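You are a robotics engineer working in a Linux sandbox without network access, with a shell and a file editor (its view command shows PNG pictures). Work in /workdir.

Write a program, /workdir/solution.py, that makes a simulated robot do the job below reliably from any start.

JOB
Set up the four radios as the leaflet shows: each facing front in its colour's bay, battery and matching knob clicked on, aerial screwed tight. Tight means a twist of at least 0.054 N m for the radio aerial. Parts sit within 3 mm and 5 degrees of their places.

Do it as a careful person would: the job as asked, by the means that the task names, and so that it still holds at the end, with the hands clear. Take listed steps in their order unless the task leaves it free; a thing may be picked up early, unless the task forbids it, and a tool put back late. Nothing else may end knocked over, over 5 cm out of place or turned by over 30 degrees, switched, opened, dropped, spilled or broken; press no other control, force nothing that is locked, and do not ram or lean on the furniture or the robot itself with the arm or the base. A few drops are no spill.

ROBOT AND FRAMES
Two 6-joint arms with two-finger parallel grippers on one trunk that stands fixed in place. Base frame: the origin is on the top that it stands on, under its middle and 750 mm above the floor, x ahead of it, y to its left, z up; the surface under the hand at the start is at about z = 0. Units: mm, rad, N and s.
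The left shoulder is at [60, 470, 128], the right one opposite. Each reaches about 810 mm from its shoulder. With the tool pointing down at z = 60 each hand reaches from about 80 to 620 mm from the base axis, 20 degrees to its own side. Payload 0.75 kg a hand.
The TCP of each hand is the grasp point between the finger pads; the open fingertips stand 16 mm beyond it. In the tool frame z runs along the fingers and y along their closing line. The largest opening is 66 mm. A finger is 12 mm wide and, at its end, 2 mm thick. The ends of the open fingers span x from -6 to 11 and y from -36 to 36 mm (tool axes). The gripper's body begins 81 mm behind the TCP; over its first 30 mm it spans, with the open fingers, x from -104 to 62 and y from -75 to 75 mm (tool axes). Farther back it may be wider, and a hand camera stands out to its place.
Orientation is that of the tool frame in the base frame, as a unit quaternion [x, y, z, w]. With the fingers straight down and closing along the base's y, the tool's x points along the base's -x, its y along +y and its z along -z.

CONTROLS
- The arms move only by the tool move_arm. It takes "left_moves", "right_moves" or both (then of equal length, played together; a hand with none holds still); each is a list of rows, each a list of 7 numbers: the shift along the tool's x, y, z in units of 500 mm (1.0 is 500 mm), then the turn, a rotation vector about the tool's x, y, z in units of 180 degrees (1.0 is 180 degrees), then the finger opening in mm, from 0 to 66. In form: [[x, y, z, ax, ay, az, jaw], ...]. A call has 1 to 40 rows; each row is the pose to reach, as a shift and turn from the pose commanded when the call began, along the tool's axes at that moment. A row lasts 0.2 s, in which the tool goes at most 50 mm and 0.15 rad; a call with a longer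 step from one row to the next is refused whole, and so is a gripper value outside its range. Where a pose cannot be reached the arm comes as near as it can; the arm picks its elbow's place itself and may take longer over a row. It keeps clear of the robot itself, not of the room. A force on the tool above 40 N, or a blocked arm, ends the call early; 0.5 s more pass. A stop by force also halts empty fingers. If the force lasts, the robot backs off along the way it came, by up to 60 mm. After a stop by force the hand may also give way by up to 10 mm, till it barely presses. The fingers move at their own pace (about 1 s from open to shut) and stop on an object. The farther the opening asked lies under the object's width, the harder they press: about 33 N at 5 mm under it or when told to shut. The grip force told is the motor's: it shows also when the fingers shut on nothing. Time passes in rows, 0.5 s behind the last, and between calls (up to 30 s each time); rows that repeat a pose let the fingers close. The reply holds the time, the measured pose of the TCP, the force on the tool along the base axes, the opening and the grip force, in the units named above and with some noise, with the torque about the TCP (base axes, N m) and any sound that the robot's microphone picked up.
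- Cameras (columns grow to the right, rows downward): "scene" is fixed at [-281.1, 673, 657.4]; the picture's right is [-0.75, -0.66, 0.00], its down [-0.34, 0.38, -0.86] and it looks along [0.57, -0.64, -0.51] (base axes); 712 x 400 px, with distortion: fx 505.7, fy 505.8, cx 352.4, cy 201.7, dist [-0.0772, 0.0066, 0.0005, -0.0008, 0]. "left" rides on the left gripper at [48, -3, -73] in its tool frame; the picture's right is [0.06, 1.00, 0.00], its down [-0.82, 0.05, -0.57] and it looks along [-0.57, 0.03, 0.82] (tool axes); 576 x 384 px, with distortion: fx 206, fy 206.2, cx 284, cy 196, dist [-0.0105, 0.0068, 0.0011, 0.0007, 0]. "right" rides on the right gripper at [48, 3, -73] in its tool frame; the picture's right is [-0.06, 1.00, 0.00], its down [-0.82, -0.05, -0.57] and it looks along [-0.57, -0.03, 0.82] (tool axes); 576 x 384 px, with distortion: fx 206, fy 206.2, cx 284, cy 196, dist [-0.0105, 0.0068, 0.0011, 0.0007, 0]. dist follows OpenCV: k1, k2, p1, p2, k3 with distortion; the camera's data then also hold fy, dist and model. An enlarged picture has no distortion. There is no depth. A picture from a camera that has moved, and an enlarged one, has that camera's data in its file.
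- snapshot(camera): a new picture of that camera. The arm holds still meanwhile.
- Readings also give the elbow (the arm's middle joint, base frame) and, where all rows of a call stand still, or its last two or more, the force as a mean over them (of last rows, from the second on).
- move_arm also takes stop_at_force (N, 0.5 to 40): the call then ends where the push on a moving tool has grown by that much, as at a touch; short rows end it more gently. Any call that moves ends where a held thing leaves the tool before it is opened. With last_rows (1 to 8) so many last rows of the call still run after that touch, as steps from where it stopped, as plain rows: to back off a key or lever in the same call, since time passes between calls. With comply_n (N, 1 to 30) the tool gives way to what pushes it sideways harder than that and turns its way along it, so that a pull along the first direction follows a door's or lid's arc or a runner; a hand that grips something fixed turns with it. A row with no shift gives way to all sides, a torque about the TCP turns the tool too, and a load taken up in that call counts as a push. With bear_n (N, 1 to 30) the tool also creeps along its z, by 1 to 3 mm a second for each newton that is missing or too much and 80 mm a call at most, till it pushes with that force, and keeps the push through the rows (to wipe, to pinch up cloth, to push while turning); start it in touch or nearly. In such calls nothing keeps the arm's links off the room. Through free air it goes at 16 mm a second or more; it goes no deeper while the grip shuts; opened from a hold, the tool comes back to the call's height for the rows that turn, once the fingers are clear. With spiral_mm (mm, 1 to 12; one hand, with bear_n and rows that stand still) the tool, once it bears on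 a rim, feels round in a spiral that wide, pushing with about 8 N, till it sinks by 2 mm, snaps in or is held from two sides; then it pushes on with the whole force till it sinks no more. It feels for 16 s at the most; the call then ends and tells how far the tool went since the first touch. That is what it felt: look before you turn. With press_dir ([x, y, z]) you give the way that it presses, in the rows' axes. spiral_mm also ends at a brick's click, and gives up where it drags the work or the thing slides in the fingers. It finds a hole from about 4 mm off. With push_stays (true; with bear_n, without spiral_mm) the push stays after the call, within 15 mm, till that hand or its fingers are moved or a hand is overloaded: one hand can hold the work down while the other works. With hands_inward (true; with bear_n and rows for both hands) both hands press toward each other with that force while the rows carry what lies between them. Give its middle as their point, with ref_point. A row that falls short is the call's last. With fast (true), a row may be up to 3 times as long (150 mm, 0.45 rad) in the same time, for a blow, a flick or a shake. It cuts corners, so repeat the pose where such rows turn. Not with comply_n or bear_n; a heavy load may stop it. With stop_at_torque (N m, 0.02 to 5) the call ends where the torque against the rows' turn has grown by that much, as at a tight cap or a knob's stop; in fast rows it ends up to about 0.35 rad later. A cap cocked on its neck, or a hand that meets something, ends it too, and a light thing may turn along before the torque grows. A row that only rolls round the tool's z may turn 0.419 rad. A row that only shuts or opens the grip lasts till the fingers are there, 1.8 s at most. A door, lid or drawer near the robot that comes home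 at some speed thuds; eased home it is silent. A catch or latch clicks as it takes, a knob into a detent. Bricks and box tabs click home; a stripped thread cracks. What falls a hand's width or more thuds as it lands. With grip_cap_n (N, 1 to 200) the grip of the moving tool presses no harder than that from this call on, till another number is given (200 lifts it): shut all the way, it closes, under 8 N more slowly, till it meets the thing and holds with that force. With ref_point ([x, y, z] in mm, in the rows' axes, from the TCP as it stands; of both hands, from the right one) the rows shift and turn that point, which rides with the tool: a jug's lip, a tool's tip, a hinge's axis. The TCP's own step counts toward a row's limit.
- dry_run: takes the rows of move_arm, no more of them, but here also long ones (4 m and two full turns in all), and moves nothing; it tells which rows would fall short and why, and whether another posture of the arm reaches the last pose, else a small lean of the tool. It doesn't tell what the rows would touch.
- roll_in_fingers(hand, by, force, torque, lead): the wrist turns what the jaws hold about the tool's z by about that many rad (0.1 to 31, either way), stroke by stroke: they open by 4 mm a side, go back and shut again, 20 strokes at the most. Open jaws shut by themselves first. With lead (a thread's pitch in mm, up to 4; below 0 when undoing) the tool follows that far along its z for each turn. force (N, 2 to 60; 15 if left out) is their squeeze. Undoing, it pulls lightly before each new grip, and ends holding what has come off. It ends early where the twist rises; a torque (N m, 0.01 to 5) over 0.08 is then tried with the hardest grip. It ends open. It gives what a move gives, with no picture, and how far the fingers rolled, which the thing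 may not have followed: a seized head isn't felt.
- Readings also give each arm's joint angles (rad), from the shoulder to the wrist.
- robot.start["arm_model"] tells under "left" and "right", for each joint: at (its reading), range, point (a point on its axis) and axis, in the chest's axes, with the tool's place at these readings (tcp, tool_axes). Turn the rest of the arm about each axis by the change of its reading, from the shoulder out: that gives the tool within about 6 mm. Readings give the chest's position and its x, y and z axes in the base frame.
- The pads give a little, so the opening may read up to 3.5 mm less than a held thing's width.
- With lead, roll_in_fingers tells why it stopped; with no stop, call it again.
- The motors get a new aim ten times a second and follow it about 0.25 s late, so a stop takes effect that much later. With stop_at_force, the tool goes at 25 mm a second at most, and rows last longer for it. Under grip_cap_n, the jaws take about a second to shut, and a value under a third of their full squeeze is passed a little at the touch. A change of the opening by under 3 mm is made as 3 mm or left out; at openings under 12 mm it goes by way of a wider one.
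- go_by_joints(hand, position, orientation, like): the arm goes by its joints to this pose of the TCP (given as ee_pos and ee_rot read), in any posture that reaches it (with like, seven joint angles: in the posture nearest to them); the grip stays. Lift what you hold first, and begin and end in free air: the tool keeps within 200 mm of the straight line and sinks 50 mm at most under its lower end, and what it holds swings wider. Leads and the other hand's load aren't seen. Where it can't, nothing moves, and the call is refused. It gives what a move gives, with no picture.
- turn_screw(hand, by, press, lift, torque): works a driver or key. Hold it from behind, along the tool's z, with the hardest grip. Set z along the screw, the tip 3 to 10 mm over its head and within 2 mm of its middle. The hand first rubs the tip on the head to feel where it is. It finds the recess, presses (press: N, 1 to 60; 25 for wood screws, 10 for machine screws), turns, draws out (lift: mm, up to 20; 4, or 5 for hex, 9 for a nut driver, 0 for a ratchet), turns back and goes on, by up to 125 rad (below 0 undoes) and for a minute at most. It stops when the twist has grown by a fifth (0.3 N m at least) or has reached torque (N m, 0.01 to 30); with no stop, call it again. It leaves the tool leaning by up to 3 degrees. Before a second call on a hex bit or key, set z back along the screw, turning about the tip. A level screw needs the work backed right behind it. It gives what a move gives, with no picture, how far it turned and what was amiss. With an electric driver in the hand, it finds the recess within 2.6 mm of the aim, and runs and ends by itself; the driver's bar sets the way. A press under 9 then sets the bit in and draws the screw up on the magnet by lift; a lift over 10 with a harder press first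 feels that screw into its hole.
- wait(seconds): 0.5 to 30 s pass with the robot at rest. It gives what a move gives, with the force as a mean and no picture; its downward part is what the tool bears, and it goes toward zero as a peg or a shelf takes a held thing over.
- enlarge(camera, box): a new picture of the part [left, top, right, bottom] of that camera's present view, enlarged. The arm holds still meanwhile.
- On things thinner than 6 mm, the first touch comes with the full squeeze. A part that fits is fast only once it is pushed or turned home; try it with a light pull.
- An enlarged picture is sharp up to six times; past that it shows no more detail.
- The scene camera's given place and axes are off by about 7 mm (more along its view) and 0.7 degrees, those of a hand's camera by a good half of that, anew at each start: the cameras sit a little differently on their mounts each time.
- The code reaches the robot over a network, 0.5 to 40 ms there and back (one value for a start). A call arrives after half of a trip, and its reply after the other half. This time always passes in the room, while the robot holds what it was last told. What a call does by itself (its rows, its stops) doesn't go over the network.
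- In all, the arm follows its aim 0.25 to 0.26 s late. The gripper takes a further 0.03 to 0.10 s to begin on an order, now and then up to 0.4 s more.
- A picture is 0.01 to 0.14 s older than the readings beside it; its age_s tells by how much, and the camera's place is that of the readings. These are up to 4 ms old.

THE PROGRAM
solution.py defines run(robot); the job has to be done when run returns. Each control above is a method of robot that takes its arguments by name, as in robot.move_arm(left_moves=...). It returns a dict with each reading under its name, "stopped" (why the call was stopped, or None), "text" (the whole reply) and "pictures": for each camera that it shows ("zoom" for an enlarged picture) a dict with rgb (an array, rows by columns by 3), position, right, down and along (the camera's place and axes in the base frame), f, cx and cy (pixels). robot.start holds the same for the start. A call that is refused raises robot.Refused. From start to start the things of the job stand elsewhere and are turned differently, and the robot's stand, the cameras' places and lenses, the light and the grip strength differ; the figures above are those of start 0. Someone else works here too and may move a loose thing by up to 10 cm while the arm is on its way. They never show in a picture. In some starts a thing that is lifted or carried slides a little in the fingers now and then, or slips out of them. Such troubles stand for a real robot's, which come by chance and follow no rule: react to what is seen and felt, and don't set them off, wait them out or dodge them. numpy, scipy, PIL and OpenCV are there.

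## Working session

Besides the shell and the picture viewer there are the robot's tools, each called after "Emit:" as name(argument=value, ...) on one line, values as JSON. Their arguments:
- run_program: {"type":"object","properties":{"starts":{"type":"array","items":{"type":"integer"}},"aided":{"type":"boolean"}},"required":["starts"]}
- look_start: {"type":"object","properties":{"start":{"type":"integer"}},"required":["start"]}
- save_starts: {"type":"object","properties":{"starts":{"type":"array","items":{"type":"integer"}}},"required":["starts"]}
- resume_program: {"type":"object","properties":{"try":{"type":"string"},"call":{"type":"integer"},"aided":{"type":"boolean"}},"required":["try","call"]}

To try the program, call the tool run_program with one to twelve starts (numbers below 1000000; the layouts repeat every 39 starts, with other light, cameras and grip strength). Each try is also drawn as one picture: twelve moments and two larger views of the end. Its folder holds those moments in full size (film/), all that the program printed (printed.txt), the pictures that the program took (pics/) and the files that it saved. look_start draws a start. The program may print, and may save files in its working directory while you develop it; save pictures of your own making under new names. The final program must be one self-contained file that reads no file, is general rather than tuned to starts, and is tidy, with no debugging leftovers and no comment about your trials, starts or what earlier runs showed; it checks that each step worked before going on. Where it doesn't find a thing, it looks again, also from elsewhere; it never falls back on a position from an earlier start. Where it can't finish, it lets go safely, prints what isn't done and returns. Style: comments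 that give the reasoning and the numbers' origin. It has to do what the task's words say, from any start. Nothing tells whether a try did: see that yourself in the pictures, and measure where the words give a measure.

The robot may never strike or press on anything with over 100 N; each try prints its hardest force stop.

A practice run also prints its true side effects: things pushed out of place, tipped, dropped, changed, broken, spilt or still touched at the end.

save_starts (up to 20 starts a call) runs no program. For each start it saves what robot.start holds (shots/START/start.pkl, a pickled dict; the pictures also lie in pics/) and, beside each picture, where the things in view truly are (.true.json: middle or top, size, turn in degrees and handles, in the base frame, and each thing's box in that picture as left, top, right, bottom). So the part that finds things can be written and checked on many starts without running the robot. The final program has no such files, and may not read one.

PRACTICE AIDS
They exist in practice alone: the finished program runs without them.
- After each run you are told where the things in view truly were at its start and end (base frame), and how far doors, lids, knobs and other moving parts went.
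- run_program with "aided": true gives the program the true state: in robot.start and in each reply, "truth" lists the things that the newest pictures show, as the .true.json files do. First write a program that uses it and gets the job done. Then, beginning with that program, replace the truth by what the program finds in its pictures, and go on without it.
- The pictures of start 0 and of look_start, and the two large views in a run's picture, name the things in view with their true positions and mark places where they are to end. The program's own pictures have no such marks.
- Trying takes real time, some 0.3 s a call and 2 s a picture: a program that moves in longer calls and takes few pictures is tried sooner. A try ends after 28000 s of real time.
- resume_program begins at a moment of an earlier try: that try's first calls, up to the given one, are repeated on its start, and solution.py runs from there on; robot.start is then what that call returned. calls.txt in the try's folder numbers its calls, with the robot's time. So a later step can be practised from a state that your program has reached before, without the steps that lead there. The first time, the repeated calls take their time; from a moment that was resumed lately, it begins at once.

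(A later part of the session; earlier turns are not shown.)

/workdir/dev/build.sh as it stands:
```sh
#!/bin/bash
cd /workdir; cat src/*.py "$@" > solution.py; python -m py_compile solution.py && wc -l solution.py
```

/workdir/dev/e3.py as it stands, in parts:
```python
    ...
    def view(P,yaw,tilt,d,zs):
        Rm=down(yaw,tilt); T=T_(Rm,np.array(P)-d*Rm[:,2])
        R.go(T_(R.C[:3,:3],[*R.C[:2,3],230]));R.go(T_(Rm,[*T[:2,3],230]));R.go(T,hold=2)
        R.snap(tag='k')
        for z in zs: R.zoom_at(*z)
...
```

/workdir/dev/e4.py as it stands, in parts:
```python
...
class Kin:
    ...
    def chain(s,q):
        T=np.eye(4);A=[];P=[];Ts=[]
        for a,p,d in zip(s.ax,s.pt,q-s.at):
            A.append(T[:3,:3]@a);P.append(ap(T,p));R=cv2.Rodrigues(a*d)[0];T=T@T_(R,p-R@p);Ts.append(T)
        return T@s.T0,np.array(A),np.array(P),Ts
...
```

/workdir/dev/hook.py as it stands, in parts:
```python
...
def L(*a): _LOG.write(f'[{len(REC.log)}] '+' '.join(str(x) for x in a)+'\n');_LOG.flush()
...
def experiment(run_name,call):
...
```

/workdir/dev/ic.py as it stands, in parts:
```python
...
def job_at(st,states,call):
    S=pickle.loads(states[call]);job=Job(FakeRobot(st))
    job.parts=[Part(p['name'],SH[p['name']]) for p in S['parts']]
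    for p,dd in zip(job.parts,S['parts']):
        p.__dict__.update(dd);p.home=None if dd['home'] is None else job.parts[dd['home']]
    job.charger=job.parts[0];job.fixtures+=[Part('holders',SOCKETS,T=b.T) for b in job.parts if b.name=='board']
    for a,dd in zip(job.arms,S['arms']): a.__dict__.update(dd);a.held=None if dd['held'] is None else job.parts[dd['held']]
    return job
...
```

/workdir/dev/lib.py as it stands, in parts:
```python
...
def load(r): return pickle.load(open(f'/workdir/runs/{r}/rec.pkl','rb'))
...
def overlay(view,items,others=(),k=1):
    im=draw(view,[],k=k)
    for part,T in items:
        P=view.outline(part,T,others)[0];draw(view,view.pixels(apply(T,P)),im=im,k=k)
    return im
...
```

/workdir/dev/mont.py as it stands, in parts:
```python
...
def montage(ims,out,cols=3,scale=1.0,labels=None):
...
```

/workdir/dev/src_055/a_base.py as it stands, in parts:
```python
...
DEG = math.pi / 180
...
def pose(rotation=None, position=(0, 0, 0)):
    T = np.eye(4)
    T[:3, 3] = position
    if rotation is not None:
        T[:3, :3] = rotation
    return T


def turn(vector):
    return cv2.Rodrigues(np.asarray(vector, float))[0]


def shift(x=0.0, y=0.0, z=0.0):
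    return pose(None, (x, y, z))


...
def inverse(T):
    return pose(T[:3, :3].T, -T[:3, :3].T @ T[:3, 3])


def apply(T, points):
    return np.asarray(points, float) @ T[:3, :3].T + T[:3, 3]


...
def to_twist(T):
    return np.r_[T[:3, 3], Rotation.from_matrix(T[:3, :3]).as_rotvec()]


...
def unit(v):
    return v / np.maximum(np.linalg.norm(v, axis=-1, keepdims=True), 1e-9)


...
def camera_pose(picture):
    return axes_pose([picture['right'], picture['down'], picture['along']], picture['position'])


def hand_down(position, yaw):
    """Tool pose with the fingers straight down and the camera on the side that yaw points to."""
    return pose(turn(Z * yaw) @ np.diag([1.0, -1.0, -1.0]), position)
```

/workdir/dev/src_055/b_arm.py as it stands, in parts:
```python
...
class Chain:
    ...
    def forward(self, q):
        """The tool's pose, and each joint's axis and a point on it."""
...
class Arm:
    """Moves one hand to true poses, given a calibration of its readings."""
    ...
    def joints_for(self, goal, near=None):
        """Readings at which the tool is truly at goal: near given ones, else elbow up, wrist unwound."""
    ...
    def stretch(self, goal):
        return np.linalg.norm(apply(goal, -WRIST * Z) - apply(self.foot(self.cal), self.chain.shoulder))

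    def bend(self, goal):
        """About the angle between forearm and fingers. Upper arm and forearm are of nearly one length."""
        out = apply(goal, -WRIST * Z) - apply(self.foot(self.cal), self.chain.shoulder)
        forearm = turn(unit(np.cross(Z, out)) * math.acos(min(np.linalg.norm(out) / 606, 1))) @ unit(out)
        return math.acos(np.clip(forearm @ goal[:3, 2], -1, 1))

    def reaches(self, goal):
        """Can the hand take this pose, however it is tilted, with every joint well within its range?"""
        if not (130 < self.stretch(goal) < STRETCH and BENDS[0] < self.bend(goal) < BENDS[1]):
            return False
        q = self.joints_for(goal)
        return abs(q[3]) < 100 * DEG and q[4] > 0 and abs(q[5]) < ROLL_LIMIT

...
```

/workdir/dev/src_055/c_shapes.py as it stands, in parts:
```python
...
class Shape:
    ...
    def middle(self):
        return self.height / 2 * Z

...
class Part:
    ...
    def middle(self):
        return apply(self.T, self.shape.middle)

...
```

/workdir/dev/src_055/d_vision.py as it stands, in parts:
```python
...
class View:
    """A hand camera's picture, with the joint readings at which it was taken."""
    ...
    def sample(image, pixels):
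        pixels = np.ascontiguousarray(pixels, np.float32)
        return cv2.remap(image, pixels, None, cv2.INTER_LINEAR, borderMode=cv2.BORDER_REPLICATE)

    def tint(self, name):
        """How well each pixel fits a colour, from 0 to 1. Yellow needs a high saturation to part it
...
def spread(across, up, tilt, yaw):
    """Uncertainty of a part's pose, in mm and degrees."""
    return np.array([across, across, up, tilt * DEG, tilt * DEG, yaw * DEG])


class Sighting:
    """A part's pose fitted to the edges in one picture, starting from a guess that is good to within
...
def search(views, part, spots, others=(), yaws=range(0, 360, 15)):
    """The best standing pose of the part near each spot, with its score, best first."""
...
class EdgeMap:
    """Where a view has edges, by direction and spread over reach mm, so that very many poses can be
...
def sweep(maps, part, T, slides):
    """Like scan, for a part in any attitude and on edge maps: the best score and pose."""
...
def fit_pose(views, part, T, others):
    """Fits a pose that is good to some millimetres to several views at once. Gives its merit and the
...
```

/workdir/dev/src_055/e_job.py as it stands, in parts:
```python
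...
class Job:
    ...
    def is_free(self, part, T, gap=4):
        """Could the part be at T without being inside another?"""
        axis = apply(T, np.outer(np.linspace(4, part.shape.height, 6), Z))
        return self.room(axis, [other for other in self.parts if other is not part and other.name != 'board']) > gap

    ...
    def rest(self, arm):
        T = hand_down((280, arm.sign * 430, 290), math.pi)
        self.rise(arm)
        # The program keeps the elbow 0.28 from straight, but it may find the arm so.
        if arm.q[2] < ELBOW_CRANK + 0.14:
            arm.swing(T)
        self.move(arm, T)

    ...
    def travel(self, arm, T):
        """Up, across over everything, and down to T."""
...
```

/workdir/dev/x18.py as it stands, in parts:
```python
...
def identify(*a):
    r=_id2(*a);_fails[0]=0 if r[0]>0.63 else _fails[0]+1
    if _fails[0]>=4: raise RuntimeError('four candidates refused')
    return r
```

View /workdir/pics/a.png

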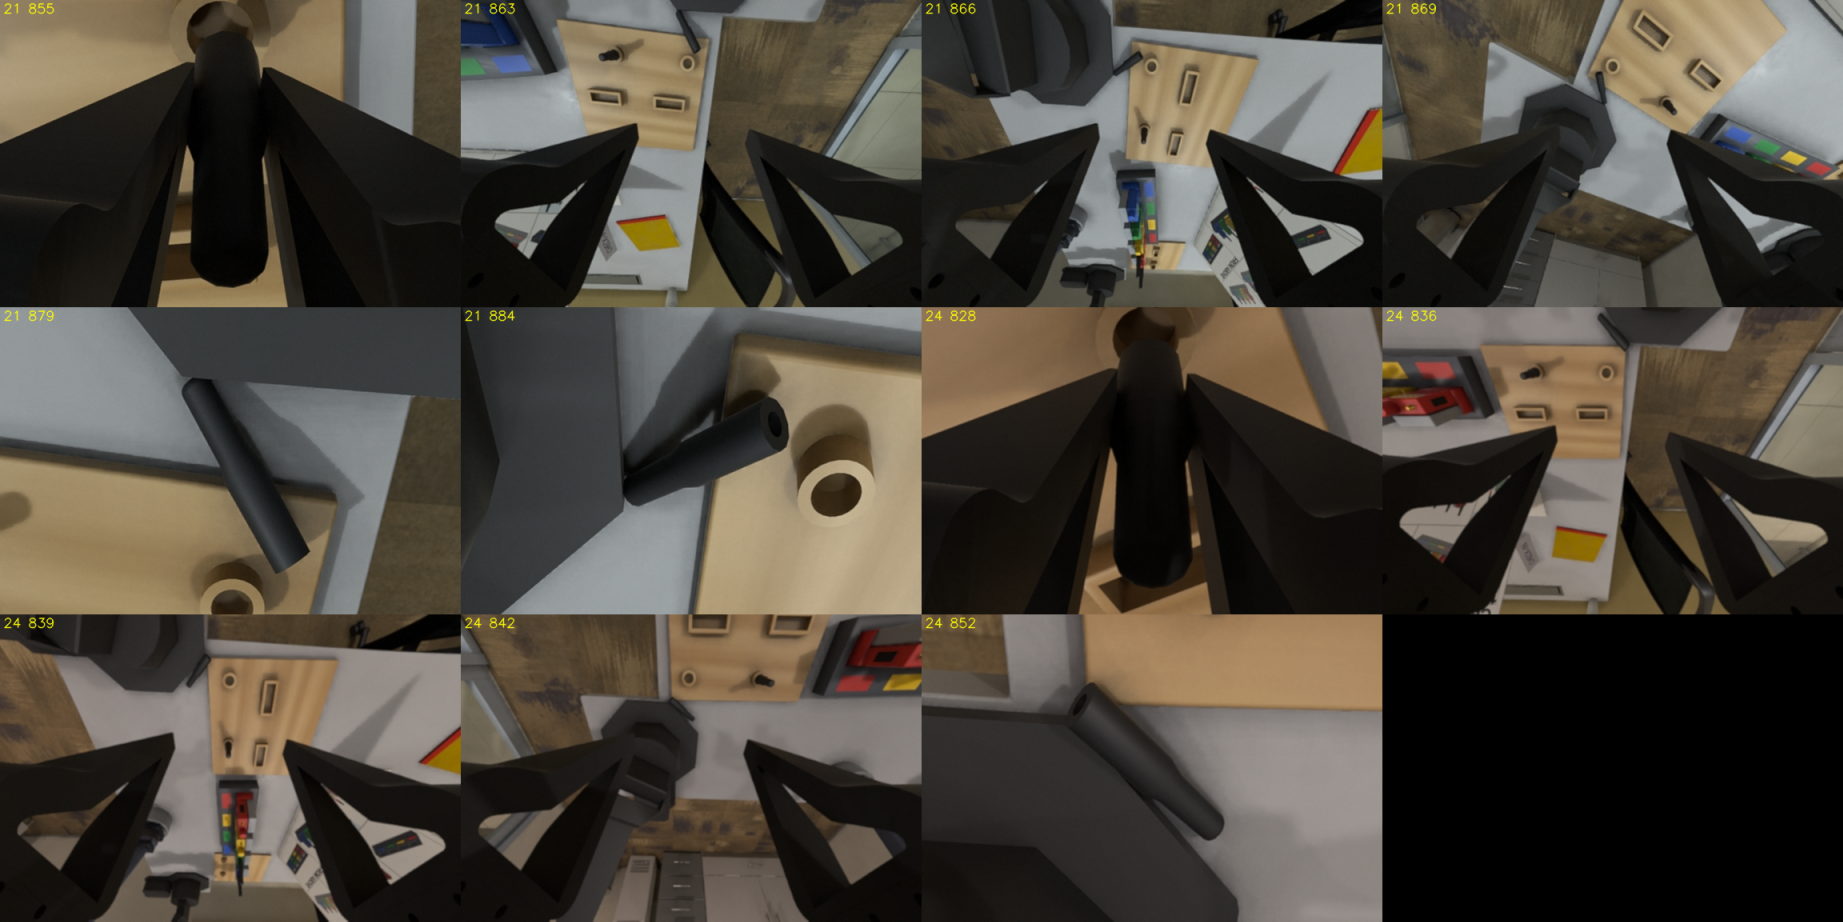

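```bash
cd /workdir/dev; cat > x19.py <<'E'
@experiment('056_start21',903)
def _x(job,arm):
    job.rest(arm);job.travel(arm,hand_down((260,430,200),math.pi))
    for bearing in (-10,-45):
      for r in (105,120,135,150):
        for tilt in (0,15,30,45):
            line=''
            for roll in range(-180,180,30):
                out=turn(Z*bearing*DEG)@X;p=arm.chain.shoulder*(1,1,0)+r*out+(16+2)*Z
                R=turn(np.cross(Z,out)*tilt*DEG)@hand_down(p,(bearing+180+roll)*DEG)[:3,:3]
                T=pose(R,p-16*Z-16*R[:,2])
                q=arm.joints_for(T)
                ok=arm.reaches(T)
                ends=[arm.joints_for(shift(*d)@T) for d in (70*Z,35*Z,0*Z)]
                way=list(np.linspace(arm.q,ends[0],7)[1:-1])
                text=job.robot._r.dry_run(**arm.rows([arm.chain.forward(q+arm.lead)[0] for q in way+ends],24))['text']
                rows=[int(v) for v in re.findall(r'\d+',text.split('(')[0])]
                c='.' if 8 not in rows else ('B' if 'body' in text else 'J')
                if c=='.' and (6 in rows or 7 in rows): c=':'
                line+=(c+('+' if ok else '-')).ljust(3)
                if roll==0: extra=f'q {q/DEG} stretch {arm.stretch(T):.0f} bend {arm.bend(T)/DEG:.0f}'
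            L(bearing,r,tilt,line,extra)
E
./build.sh dev/hook.py dev/x19.py
```

```text
2289 solution.py
```

Emit:
resume_program(try="056_start21", call=903, aided=true)

```text
start 21: the program ran to its end; ended at 1239 s after 387 calls; force stops 0; side effects: crew radios aerial2 is still touched; picture: runs/057_start21/film.png
truly, at the start (base frame, mm): radio charger middle [227.0, 46.0, 17.0], turned 97.0 degrees; red crew radio middle [360.0, -312.0, 63.0], turned -176.0 degrees; yellow crew radio middle [365.0, 390.0, 63.0], turned -135.0 degrees; green crew radio middle [367.0, -202.0, 63.0], turned -90.0 degrees; blue crew radio middle [367.0, 292.0, 63.0], turned -93.0 degrees; radio battery middle [297.0, -322.0, 55.0], turned -90.0 degrees; red channel knob middle [228.0, 392.0, 18.0], turned -93.0 degrees; radio aerial middle [223.0, -294.0, 40.0], turned -90.0 degrees; radio battery middle [303.0, 416.0, 55.0], turned -93.0 degrees; yellow channel knob middle [212.0, 258.0, 18.0], turned -10.0 degrees; radio aerial middle [231.0, 448.0, 40.0], turned -93.0 degrees; radio battery middle [297.0, -202.0, 55.0], turned -90.0 degrees; green channel knob middle [223.0, -350.0, 18.0], turned -90.0 degrees; radio aerial middle [223.0, -174.0, 40.0], turned -90.0 degrees; radio battery middle [296.0, 296.0, 55.0], turned -93.0 degrees; blue channel knob middle [216.0, -214.0, 18.0], turned 166.0 degrees
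truly, at the end (base frame, mm): radio charger middle [227.0, 46.0, 17.0], turned 97.0 degrees; red crew radio middle [227.0, -72.0, 66.0], turned 98.0 degrees; yellow crew radio middle [218.0, 6.0, 66.0], turned 98.0 degrees; green crew radio middle [209.0, 83.0, 66.0], turned 97.0 degrees; blue crew radio middle [200.0, 160.0, 66.0], turned 97.0 degrees; radio battery middle [207.0, 4.0, 64.0], turned 97.0 degrees; red channel knob middle [234.0, -57.0, 119.0], turned 114.0 degrees; radio aerial middle [229.0, -6.0, 141.0], turned 59.0 degrees; radio battery middle [198.0, 81.0, 64.0], turned 97.0 degrees; yellow channel knob middle [225.0, 20.0, 119.0], turned -122.0 degrees; radio aerial middle [184.0, 454.0, 12.0], turned 121.0 degrees; radio battery middle [216.0, -73.0, 64.0], turned 98.0 degrees; green channel knob middle [216.0, 97.0, 119.0], turned -143.0 degrees; radio aerial middle [238.0, -83.0, 141.0], turned 29.0 degrees; radio battery middle [188.0, 159.0, 64.0], turned 97.0 degrees; blue channel knob middle [207.0, 175.0, 119.0], turned 97.0 degrees
```

```bash
cd /workdir; cat runs/057_start21/log.txt | cut -c1-170
```

```text
[906] -10 105 0 B- B+ B+ B+ B+ B+ B+ B+ B+ B+ B+ B+  q [-12.4 -32.7 163.9   3.7  50.1  -1.9] stretch 145 bend 51
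[906] -10 105 15 B- B+ B+ B+ B+ B+ B+ B+ B+ B+ B+ B+  q [-12.1 -16.7 155.4   3.4  57.8  -1.4] stretch 189 bend 59
[906] -10 105 30 B- B+ B+ B+ B+ B+ B+ B+ B+ B+ B+ B+  q [-11.8  -2.4 147.1   3.2  66.9  -1.1] stretch 230 bend 67
[906] -10 105 45 B- B+ B+ B+ B+ B+ B+ B+ B+ B+ B+ B+  q [-11.7  10.9 139.2   3.2  76.5  -1. ] stretch 268 bend 77
[906] -10 120 0 B- B+ B+ B+ B+ B+ B+ B+ B+ B+ B+ B+  q [-12.3 -28.4 161.6   3.7  48.2  -1.8] stretch 157 bend 49
[906] -10 120 15 B- B+ B+ B+ B+ B+ .+ B+ B+ B+ B+ B+  q [-12.  -13.7 152.6   3.4  57.5  -1.3] stretch 202 bend 58
[906] -10 120 30 B- .+ B+ B+ B+ B+ .+ B+ B+ B+ B+ B+  q [-11.8  -0.1 144.1   3.3  67.6  -1.1] stretch 245 bend 68
[906] -10 120 45 B- .+ B+ B+ B+ B+ .+ .+ B+ B+ B+ B+  q [-11.7  12.7 136.    3.2  77.9  -1. ] stretch 283 bend 78
[906] -10 135 0 B- B+ B+ B+ B+ B+ .+ B+ B+ B+ B+ B+  q [-12.2 -24.4 159.1   3.7  46.7  -1.7] stretch 169 bend 48
[906] -10 135 15 J- .+ B+ B+ B+ B+ .+ .+ B+ B+ B+ B+  q [-11.9 -10.8 149.8   3.4  57.4  -1.3] stretch 216 bend 58
[906] -10 135 30 J- .+ .+ .+ B+ .+ .+ .+ .+ B+ .+ .+  q [-11.8   2.1 141.    3.3  68.4  -1.1] stretch 259 bend 69
[906] -10 135 45 J- .+ .+ .+ .+ .+ .+ .+ .+ .+ .+ .+  q [-11.7  14.5 132.8   3.2  79.3  -1. ] stretch 298 bend 79
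[906] -10 150 0 J- .+ B+ B+ B+ B+ .+ .+ B+ B+ B+ B+  q [-12.1 -20.9 156.5   3.7  45.7  -1.7] stretch 182 bend 47
[906] -10 150 15 J- .+ .+ .+ B+ .+ .+ .+ .+ .+ B+ .+  q [-11.9  -8.1 147.    3.4  57.5  -1.3] stretch 230 bend 58
[906] -10 150 30 J- .+ .+ .+ .+ .+ .+ .+ .+ .+ .+ .+  q [-11.8   4.3 137.9   3.3  69.3  -1.1] stretch 274 bend 69
[906] -10 150 45 J- .+ .+ .+ .+ .+ .+ .+ .+ .+ .+ .+  q [-11.7  16.3 129.5   3.2  80.8  -1. ] stretch 313 bend 81
[906] -45 105 0 B- B+ B+ B+ B+ B+ B+ B+ B+ B+ B+ B+  q [-44.3 -32.8 164.    3.2  50.2   1.5] stretch 144 bend 52
[906] -45 105 15 B- B+ B+ B+ B+ B+ B+ B+ B+ B+ B+ B+  q [-45.  -16.8 155.5   3.6  57.8   0.6] stretch 188 bend 59
[906] -45 105 30 B- B+ B+ B+ B+ B+ B+ B+ B+ B+ B+ B+  q [-45.3  -2.4 147.2   3.7  66.9   0.2] stretch 230 bend 67
[906] -45 105 45 B- B+ B+ B+ B+ B+ B+ B+ B+ B+ B+ B+  q [-45.5  10.9 139.4   3.8  76.4  -0. ] stretch 268 bend 77
[906] -45 120 0 J- B+ B+ B+ B+ B+ B+ B+ B+ B+ B+ B+  q [-44.5 -28.5 161.7   3.2  48.2   1.3] stretch 156 bend 49
[906] -45 120 15 J- B+ B+ B+ B+ B+ .+ B+ B+ B+ B+ B+  q [-45.1 -13.7 152.8   3.6  57.5   0.5] stretch 202 bend 58
[906] -45 120 30 J- B+ B+ B+ B+ B+ .+ B+ B+ B+ B+ B+  q [-45.3  -0.1 144.2   3.7  67.5   0.2] stretch 244 bend 68
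[906] -45 120 45 J- B+ B+ B+ B+ B+ .+ B+ B+ B+ B+ B+  q [-45.5  12.7 136.2   3.8  77.8  -0. ] stretch 283 bend 78
[906] -45 135 0 J- B+ B+ B+ B+ B+ .+ B+ B+ B+ B+ B+  q [-44.7 -24.5 159.2   3.2  46.8   1.1] stretch 169 bend 48
[906] -45 135 15 J- B+ B+ B+ B+ B+ .+ .+ B+ B+ B+ B+  q [-45.2 -10.8 150.    3.5  57.4   0.5] stretch 215 bend 58
[906] -45 135 30 J- B+ B+ B+ B+ .+ .+ .+ B+ B+ B+ .+  q [-45.4   2.1 141.2   3.7  68.3   0.1] stretch 259 bend 69
[906] -45 135 45 J- J+ .+ B+ B+ .+ .+ .+ .+ B+ .+ .+  q [-45.5  14.5 133.    3.7  79.2  -0. ] stretch 298 bend 79
[906] -45 150 0 J- J+ B+ B+ B+ B+ .+ B+ B+ B+ B+ B+  q [-44.9 -20.9 156.7   3.2  45.7   1. ] stretch 182 bend 47
[906] -45 150 15 J- J+ B+ B+ B+ .+ .+ .+ B+ B+ B+ .+  q [-45.2  -8.1 147.1   3.5  57.5   0.4] stretch 229 bend 58
[906] -45 150 30 J- J+ .+ .+ .+ .+ .+ .+ .+ .+ .+ .+  q [-45.4   4.3 138.1   3.6  69.2   0.1] stretch 273 bend 69
[906] -45 150 45 J- J+ .+ .+ .+ .+ .+ .+ .+ .+ .+ .+  q [-45.6  16.3 129.7   3.7  80.7  -0. ] stretch 312 bend 81
```

```bash
cd /workdir/dev; cat ../runs/055_start24/pics/354_zoom.json; echo; grep -n "install battery" ../runs/056_start24/log.txt | head -2; cat > s2.py <<'E'
from ic import *
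import json,time
st,log,_=load('056_start24');states=pickle.load(open('/workdir/runs/056_start24/states.pkl','rb'))[1]
call=int(re.search(r'\[(\d+)\] install battery',open('/workdir/runs/056_start24/log.txt').read()).group(1))
job=job_at(st,states,call);arm=job.arms[0]
def pic(i):
    f=glob.glob(f'/workdir/runs/055_start24/pics/{i:03d}_*.png')[0];d=json.load(open(f[:-3]+'json'));d['rgb']=cv2.imread(f)[:,:,::-1]
    arm.width=65.8;arm.q=Arm.joints_for(arm,camera_pose(d)@inverse(arm.mount));return View(arm,d)
part=min((p for p in job.parts if p.name=='battery'),key=lambda p:np.linalg.norm(p.middle[:2]-(297,-252)))
T0=part.T.copy();part.buried=0
V=[pic(i) for i in (354,358,363,368)]
def possible(T): return apply(T, part.shape.corners)[:, 2].min() > -5 and job.is_free(part, T, -3)
if __name__=='__main__':
    print(part.middle)
    m,T=identify(V,part,part.middle,9,job.parts,possible);print(m,apply(T,part.shape.middle),to_twist(inverse(T0)@T))
    fine=[EdgeMap(v,part,job.parts,2.0) for v in V]
    print('sweep',sweep(fine,part,T,np.zeros((1,3)))[0],'fit',fit_pose(V,part,T,job.parts)[0])
    m2,T2=fit_pose(V,part,T0,job.parts);print('from true',m2,sweep(fine,part,T2,np.zeros((1,3)))[0],to_twist(inverse(T0)@T2))
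    ims=[overlay(v,[(part,T)],job.parts) for v in V]+[overlay(v,[(part,T2)],job.parts) for v in V]+[(np.dstack([v.tint('grey')]*3)*255).astype(np.uint8) for v in V]
    montage(ims,'/workdir/pics/a.png',cols=4,scale=0.8)
E
python s2.py
```

```text
{"position": [174.2, -246.2, 248.3], "right": [0.0769, 0.996, 0.0465], "down": [0.3878, -0.0728, 0.9189], "along": [0.9185, -0.0527, -0.3918], "f": 647.8, "cx": 285.4, "cy": 560.2, "age_s": 0.025}
109:[303] install battery green radio
134:[354] install battery blue radio
[ 293.83 -247.82   55.  ]
0.6192301040766766 [ 299.85 -246.87   56.85] [-0.84 -1.68  2.5  -0.17 -0.    0.01]
sweep 0.6527016942214645 fit 0.5764705882352942
from true 0.11915584415584415 0.2612373964094383 [ 0.66  1.12 -0.03  0.02 -0.03 -0.04]
```

View /workdir/pics/a.png

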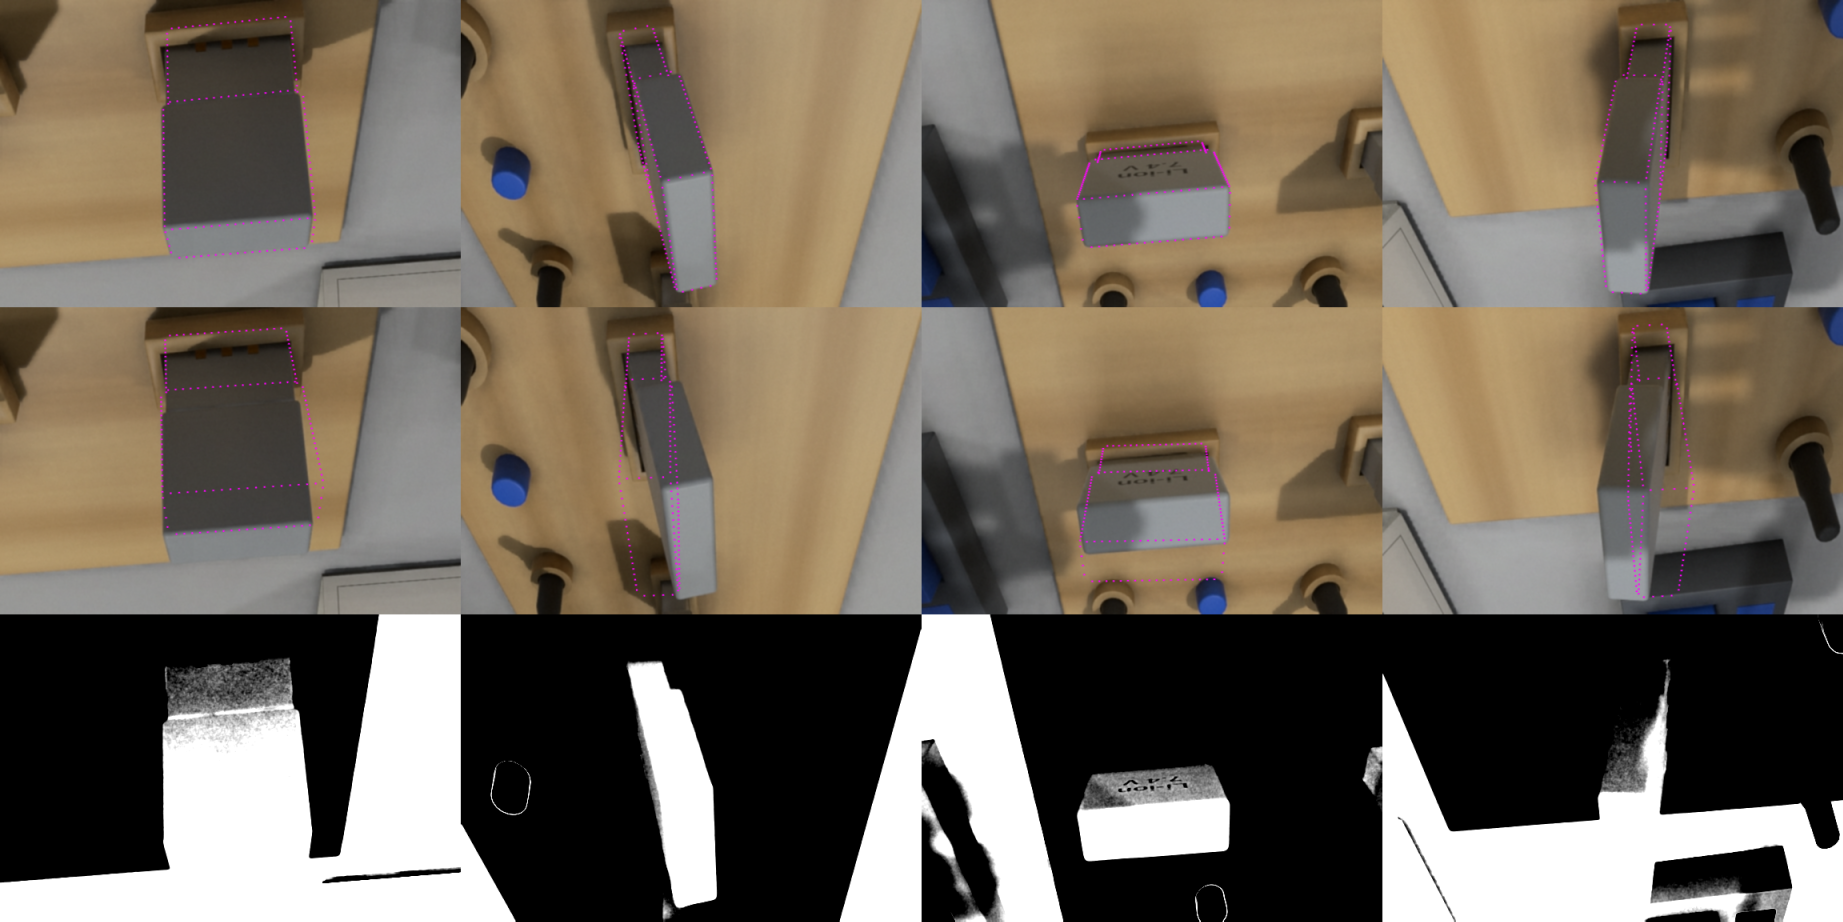

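```bash
cd /workdir/dev; ls -t *.py | head -60 | tr '\n' ' '; grep -l all_cases *.py; cat > s3.py <<'E'
from s2 import *
m,T=identify(V,part,part.middle,9,job.parts,possible)
H=[f for f in job.fixtures if f.name=='holders']
for O in (job.parts,job.parts+H):
    S=[Sighting(view, part, T, spread(0.5, 0.5, 0.5, 0.5), O, (1.5, 1, 0.7)) for view in V]
    print([(round(s.support,2),s.count) for s in S],fit_pose(V,part,T,O)[0])
for s in S:
    (points, normal), view = part.shape.telltale, s.view
    pixels = view.pixels(apply(s.T, points));light = view.sample(view.image, pixels[None]).max(2)
    print(unit(apply(inverse(T), view.T[:3, 3]) - points.mean(0)) @ normal,np.quantile(light, 0.06)/np.median(light))
t=time.time();print(identify(V,part,part.middle,9,job.parts+H,possible)[0],time.time()-t)
E
python s3.py; cd ..; grep -h IDENT runs/0[345]*/log.txt | wc -l;  for r in runs/0[345]*; do grep -H -A0 "IDENT" $r/log.txt 2>/dev/null; done | awk '{print $6}' | sort | uniq -c | tr '\n' ';'
```

```text
s2.py x19.py s1.py x18.py pp.py final_055.py tq.py e2.py x17.py e1.py hc2.py x16.py hc.py k135.py rels.py hook.py cl.py as.py t11.py ps.py x15.py es.py fs.py kn.py x13.py e42.py e41.py it2.py it3.py e40.py it.py ic.py pv.py sc5.py x14.py sc4.py sc3.py sc2.py sc1.py events.py ed.py ly4.py fx.py ly3.py ly2.py lc.py x12.py hs.py x11.py ly1.py t10.py ha2.py ha.py tr.py t9.py sv.py rs.py t8.py t7.py t6.py ic.py
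it.py
it3.py
[(np.float64(0.73), 145), (np.float64(0.56), 184), (np.float64(0.8), 133), (np.float64(0.7), 184)] 0.5764705882352942
[(np.float64(0.72), 122), (np.float64(0.75), 154), (np.float64(0.86), 110), (np.float64(0.69), 154)] 0.6407407407407407
-0.755833740319592 0.97833395
-0.13141746594410217 0.51270205
0.22278089036707374 0.69438475
-0.14448485076140388 0.6540827
0.6498459282976222 9.863518714904785
364
    187 ;      1 0.00;      1 0.07;      2 0.12;      1 0.13;      2 0.14;      2 0.18;      3 0.21;      2 0.22;      7 0.23;      5 0.24;      3 0.26;      5 0.27;      4 0.28;      2 0.29;      7 0.30;      6 0.31;      4 0.32;      6 0.33;     10 0.34;     14 0.35;      4 0.36;      9 0.37;      9 0.38;     16 0.39;     10 0.40;      7 0.41;      5 0.42;      6 0.43;      2 0.44;      9 0.45;      5 0.46;      7 0.47;      4 0.48;      2 0.49;      4 0.50;      2 0.51;      6 0.52;      5 0.53;      2 0.55;      3 0.56;      1 0.59;      2 0.60;      1 0.62;      1 0.64;      1 0.65;      1 0.67;      3 0.68;      2 0.69;      1 0.70;      1 0.71;      1 0.72;      2 0.73;      5 0.74;     10 0.75;      6 0.76;      5 0.77;      8 0.78;      2 0.79;      4 0.80;      6 0.81;      5 0.83;      7 0.84;      5 0.85;      2 0.86;      9 0.87;      7 0.88;      5 0.89;      6 0.90;     13 0.91;     10 0.92;      8 0.93;      3 0.94;      6 0.95;      4 0.96;      3 0.97;      1 1.00;      2 1.06;      1 1.07;
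```

```bash
cd /workdir/dev; cat it.py; echo ----; cat it3.py; cd ..; grep -H "IDENT" runs/0[345]*/log.txt | awk '$6>0.5 && $6<0.72' | cut -c1-120
```

```text
from ic import *
import time
def possible(job,part,T):
    low=apply(T,np.concatenate(part.shape.hulls))[:,2].min()
    return low>-5 and job.is_free(part,T,-3)
def all_round(part,step=18):
    for tip in range(0,120,step):
        for bearing in np.linspace(0,360,max(1,round(360*math.sin(tip*DEG)/step)),endpoint=False):
            for spin in range(0,{'radio':360,'battery':180}.get(part.name,1),step):
                yield turn(Z*bearing*DEG)@turn(X*tip*DEG)@turn(Z*(spin-bearing)*DEG)
def about(T,point,rot): return T@shift(*point)@pose(turn(rot))@shift(*-point)
def identify2(views,part,middle,level,others,ok):
    size=8 if not part.shape.is_round else 4 if part.name=='knob' else 5
    coarse,fine=([EdgeMap(v,part,others,r) for v in views] for r in (0.6*size,2.0))
    slides=np.concatenate([lattice(3*size,size)+z*Z for z in np.arange(max(0,level-9) if level<20 else 0,level+17,size)])
    hits=sorted((sweep(coarse,part,shift(*middle[:2])@part.shape.resting(R),slides) for R in all_round(part)),key=lambda h:-h[0])
    hits=[h for h in hits[:200] if ok(h[1])]
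    starts=[]
    for s,T in hits:
        if len(starts)<NS and all(np.abs(apply(T-o,np.concatenate(part.shape.hulls))).max()>2.2*size for o in starts): starts.append(T)
    cube=np.concatenate([lattice(3,3)+z*Z for z in(-3,0,3)]);fits=[]
    for T in starts:
        for a in (8,8,4):
            s,T=max((sweep(fine,part,about(T,part.shape.middle,a*DEG*ax),cube) for ax in (0*X,X,-X,Y,-Y,Z,-Z)),key=lambda h:h[0])
        fits.append((s,T))
    fits=[fit_pose(views,part,T,others) for s,T in sorted(fits,key=lambda h:-h[0])[:NF]]
    fits=[f for f in fits if ok(f[1])]
    if not fits: return 0,np.eye(4),0
    T=max(fits,key=lambda f:f[0])[1]
    fits+=[fit_pose(views,part,about(T,part.shape.middle,math.pi*ax),others) for ax in (X,Y,Z)]
    m,T=max((f for f in fits if ok(f[1])),key=lambda f:f[0])
    return m,T,sweep(fine,part,T,np.zeros((1,3)))[0]
NS,NF=12,5
if __name__=='__main__':
  for k,(name,job,part,V,mid,t,m0) in enumerate(all_cases()):
    if k%2!=int(sys.argv[1]) or (len(sys.argv)>2 and not any(w in name+str(part) for w in sys.argv[2:])): continue
    t0=time.time();m,T,s=identify2(V,part,mid,job.level_at(mid)[0],job.parts,lambda T:possible(job,part,T))
    d=apply(T,part.shape.middle)-(t['centre'] if t else mid)
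    print('T' if t else 'F',name,part.name,len(V),'old %.2f new %.2f sweep %.2f'%(m0,m,s),'d',d.round(),'tilt %.0f'%(tilt_of(T)/DEG),t and t['tilt'],'%.0fs'%(time.time()-t0),flush=True)
----
from ic import *
for k,(name,job,part,V,mid,t,m0) in enumerate(all_cases()):
    if k%2!=int(sys.argv[1]) or part.name not in sys.argv[2]: continue
    m,T=identify(V,part,mid,job.level_at(mid)[0],job.parts,lambda T:apply(T,np.concatenate(part.shape.hulls))[:,2].min()>-5 and job.is_free(part,T,-3))
    if T is None: T=np.eye(4)
    print('T' if t else 'F',name,part.name,'%.2f'%m,(apply(T,part.shape.middle)-(t['centre'] if t else mid)).round(),'tilt %.0f'%(tilt_of(T)/DEG),t and t['tilt'],flush=True)
runs/031_start4/log.txt:[1002]   IDENT 4 views merit 0.65 [331.6 117.9  74.2] tilt 78
runs/031_start9/log.txt:[395]   IDENT 4 views merit 0.56 [ 304.5 -150.9   45.5] tilt 3
runs/031_start9/log.txt:[404]   IDENT 4 views merit 0.52 [ 304.5 -170.1   62.7] tilt 94
runs/031_start9/log.txt:[616]   IDENT 4 views merit 0.51 [306.4 252.6  60.4] tilt 4
runs/031_start9/log.txt:[682]   IDENT 4 views merit 0.60 [315.6 392.1  23.7] tilt 93
runs/031_start9/log.txt:[698]   IDENT 2 views merit 0.56 [304.9  11.5  22.4] tilt 172
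runs/031_start9/log.txt:[709]   IDENT 3 views merit 0.60 [303.4 -32.6  34.3] tilt 1
runs/031_start9/log.txt:[808]   IDENT 4 views merit 0.69 [306.3 229.6  68.4] tilt 61
runs/031_start9/log.txt:[838]   IDENT 2 views merit 0.53 [305.4  -3.9  32.2] tilt 0
runs/031_start9/log.txt:[858]   IDENT 3 views merit 0.62 [303.3 -33.1  33.9] tilt 1
runs/031_start9/log.txt:[877]   IDENT 4 views merit 0.70 [306.3 229.7  68.3] tilt 61
runs/031_start9/log.txt:[886]   IDENT 4 views merit 0.68 [306.7 265.   85.8] tilt 117
runs/031_start9/log.txt:[1374]   IDENT 4 views merit 0.69 [160.5 403.8   6.2] tilt 90
runs/031_start9/log.txt:[1400]   IDENT 4 views merit 0.68 [160.2 403.9   6.3] tilt 89
runs/031_start9/log.txt:[1440]   IDENT 4 views merit 0.67 [160.1 403.7   5.9] tilt 89
runs/031_start9/log.txt:[1514]   IDENT 1 views merit 0.55 [ 59.2 -11.   71.7] tilt 124
runs/031_start9/log.txt:[1640]   IDENT 4 views merit 0.56 [ 292.7 -209.    64.9] tilt 4
runs/034_start10/log.txt:[583]   IDENT 4 views merit 0.52 [475.5 230.1  49.4] tilt 150
runs/034_start10/log.txt:[691]   IDENT 1 views merit 0.53 [-76.8  33.6  45.4] tilt 43
runs/035_start45/log.txt:[533]   IDENT 1 views merit 0.59 [-64.9  55.8  78. ] tilt 122
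runs/037_start47/log.txt:[402]   IDENT 3 views merit 0.51 [183.7 -70.9  81. ] tilt 14
runs/037_start47/log.txt:[529]   IDENT 2 views merit 0.52 [147.6  26.7  32.1] tilt 88
runs/037_start47/log.txt:[544]   IDENT 1 views merit 0.52 [-85.4  61.   47.8] tilt 32
runs/037_start47/log.txt:[707]   IDENT 3 views merit 0.53 [237.2 449.8  36.7] tilt 94
runs/037_start55/log.txt:[511]   IDENT 2 views merit 0.52 [322.2  14.7  88.5] tilt 88
runs/037_start55/log.txt:[515]   IDENT 2 views merit 0.53 [316.4   7.2  78.5] tilt 2
runs/037_start55/log.txt:[548]   IDENT 2 views merit 0.52 [474.4 -20.7  51.8] tilt 39
runs/047_start134/log.txt:[330]   IDENT 4 views merit 0.71 [ 248.4 -311.5   57.7] tilt 0
runs/047_start135/log.txt:[762]   IDENT 3 views merit 0.55 [319.2 -19.9  40.2] tilt 97
runs/048_start160/log.txt:[358]   IDENT 4 views merit 0.68 [ 298.5 -372.5   58.2] tilt 0
runs/048_start163/log.txt:[571]   IDENT 1 views merit 0.53 [-67.1  50.8  48.4] tilt 24
runs/052_start135/log.txt:[763]   IDENT 3 views merit 0.64 [319.6 -20.5  43.5] tilt 88
```

```bash
cd /workdir; ls; md5sum solution.py dev/final_055.py; cat dev/build.sh; wc -l src/*.py; diff -r src dev/src_055 && echo same
```

```text
__pycache__
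dev
pics
runs
shots
solution.py
src
start0
771012f7dd0db148fcf0def7a3768694  solution.py
6baf215f51ba3508627734854c03203b  dev/final_055.py
#!/bin/bash
cd /workdir; cat src/*.py "$@" > solution.py; python -m py_compile solution.py && wc -l solution.py
   109 src/a_base.py
   337 src/b_arm.py
   188 src/c_shapes.py
   513 src/d_vision.py
  1022 src/e_job.py
  2169 total
same
```

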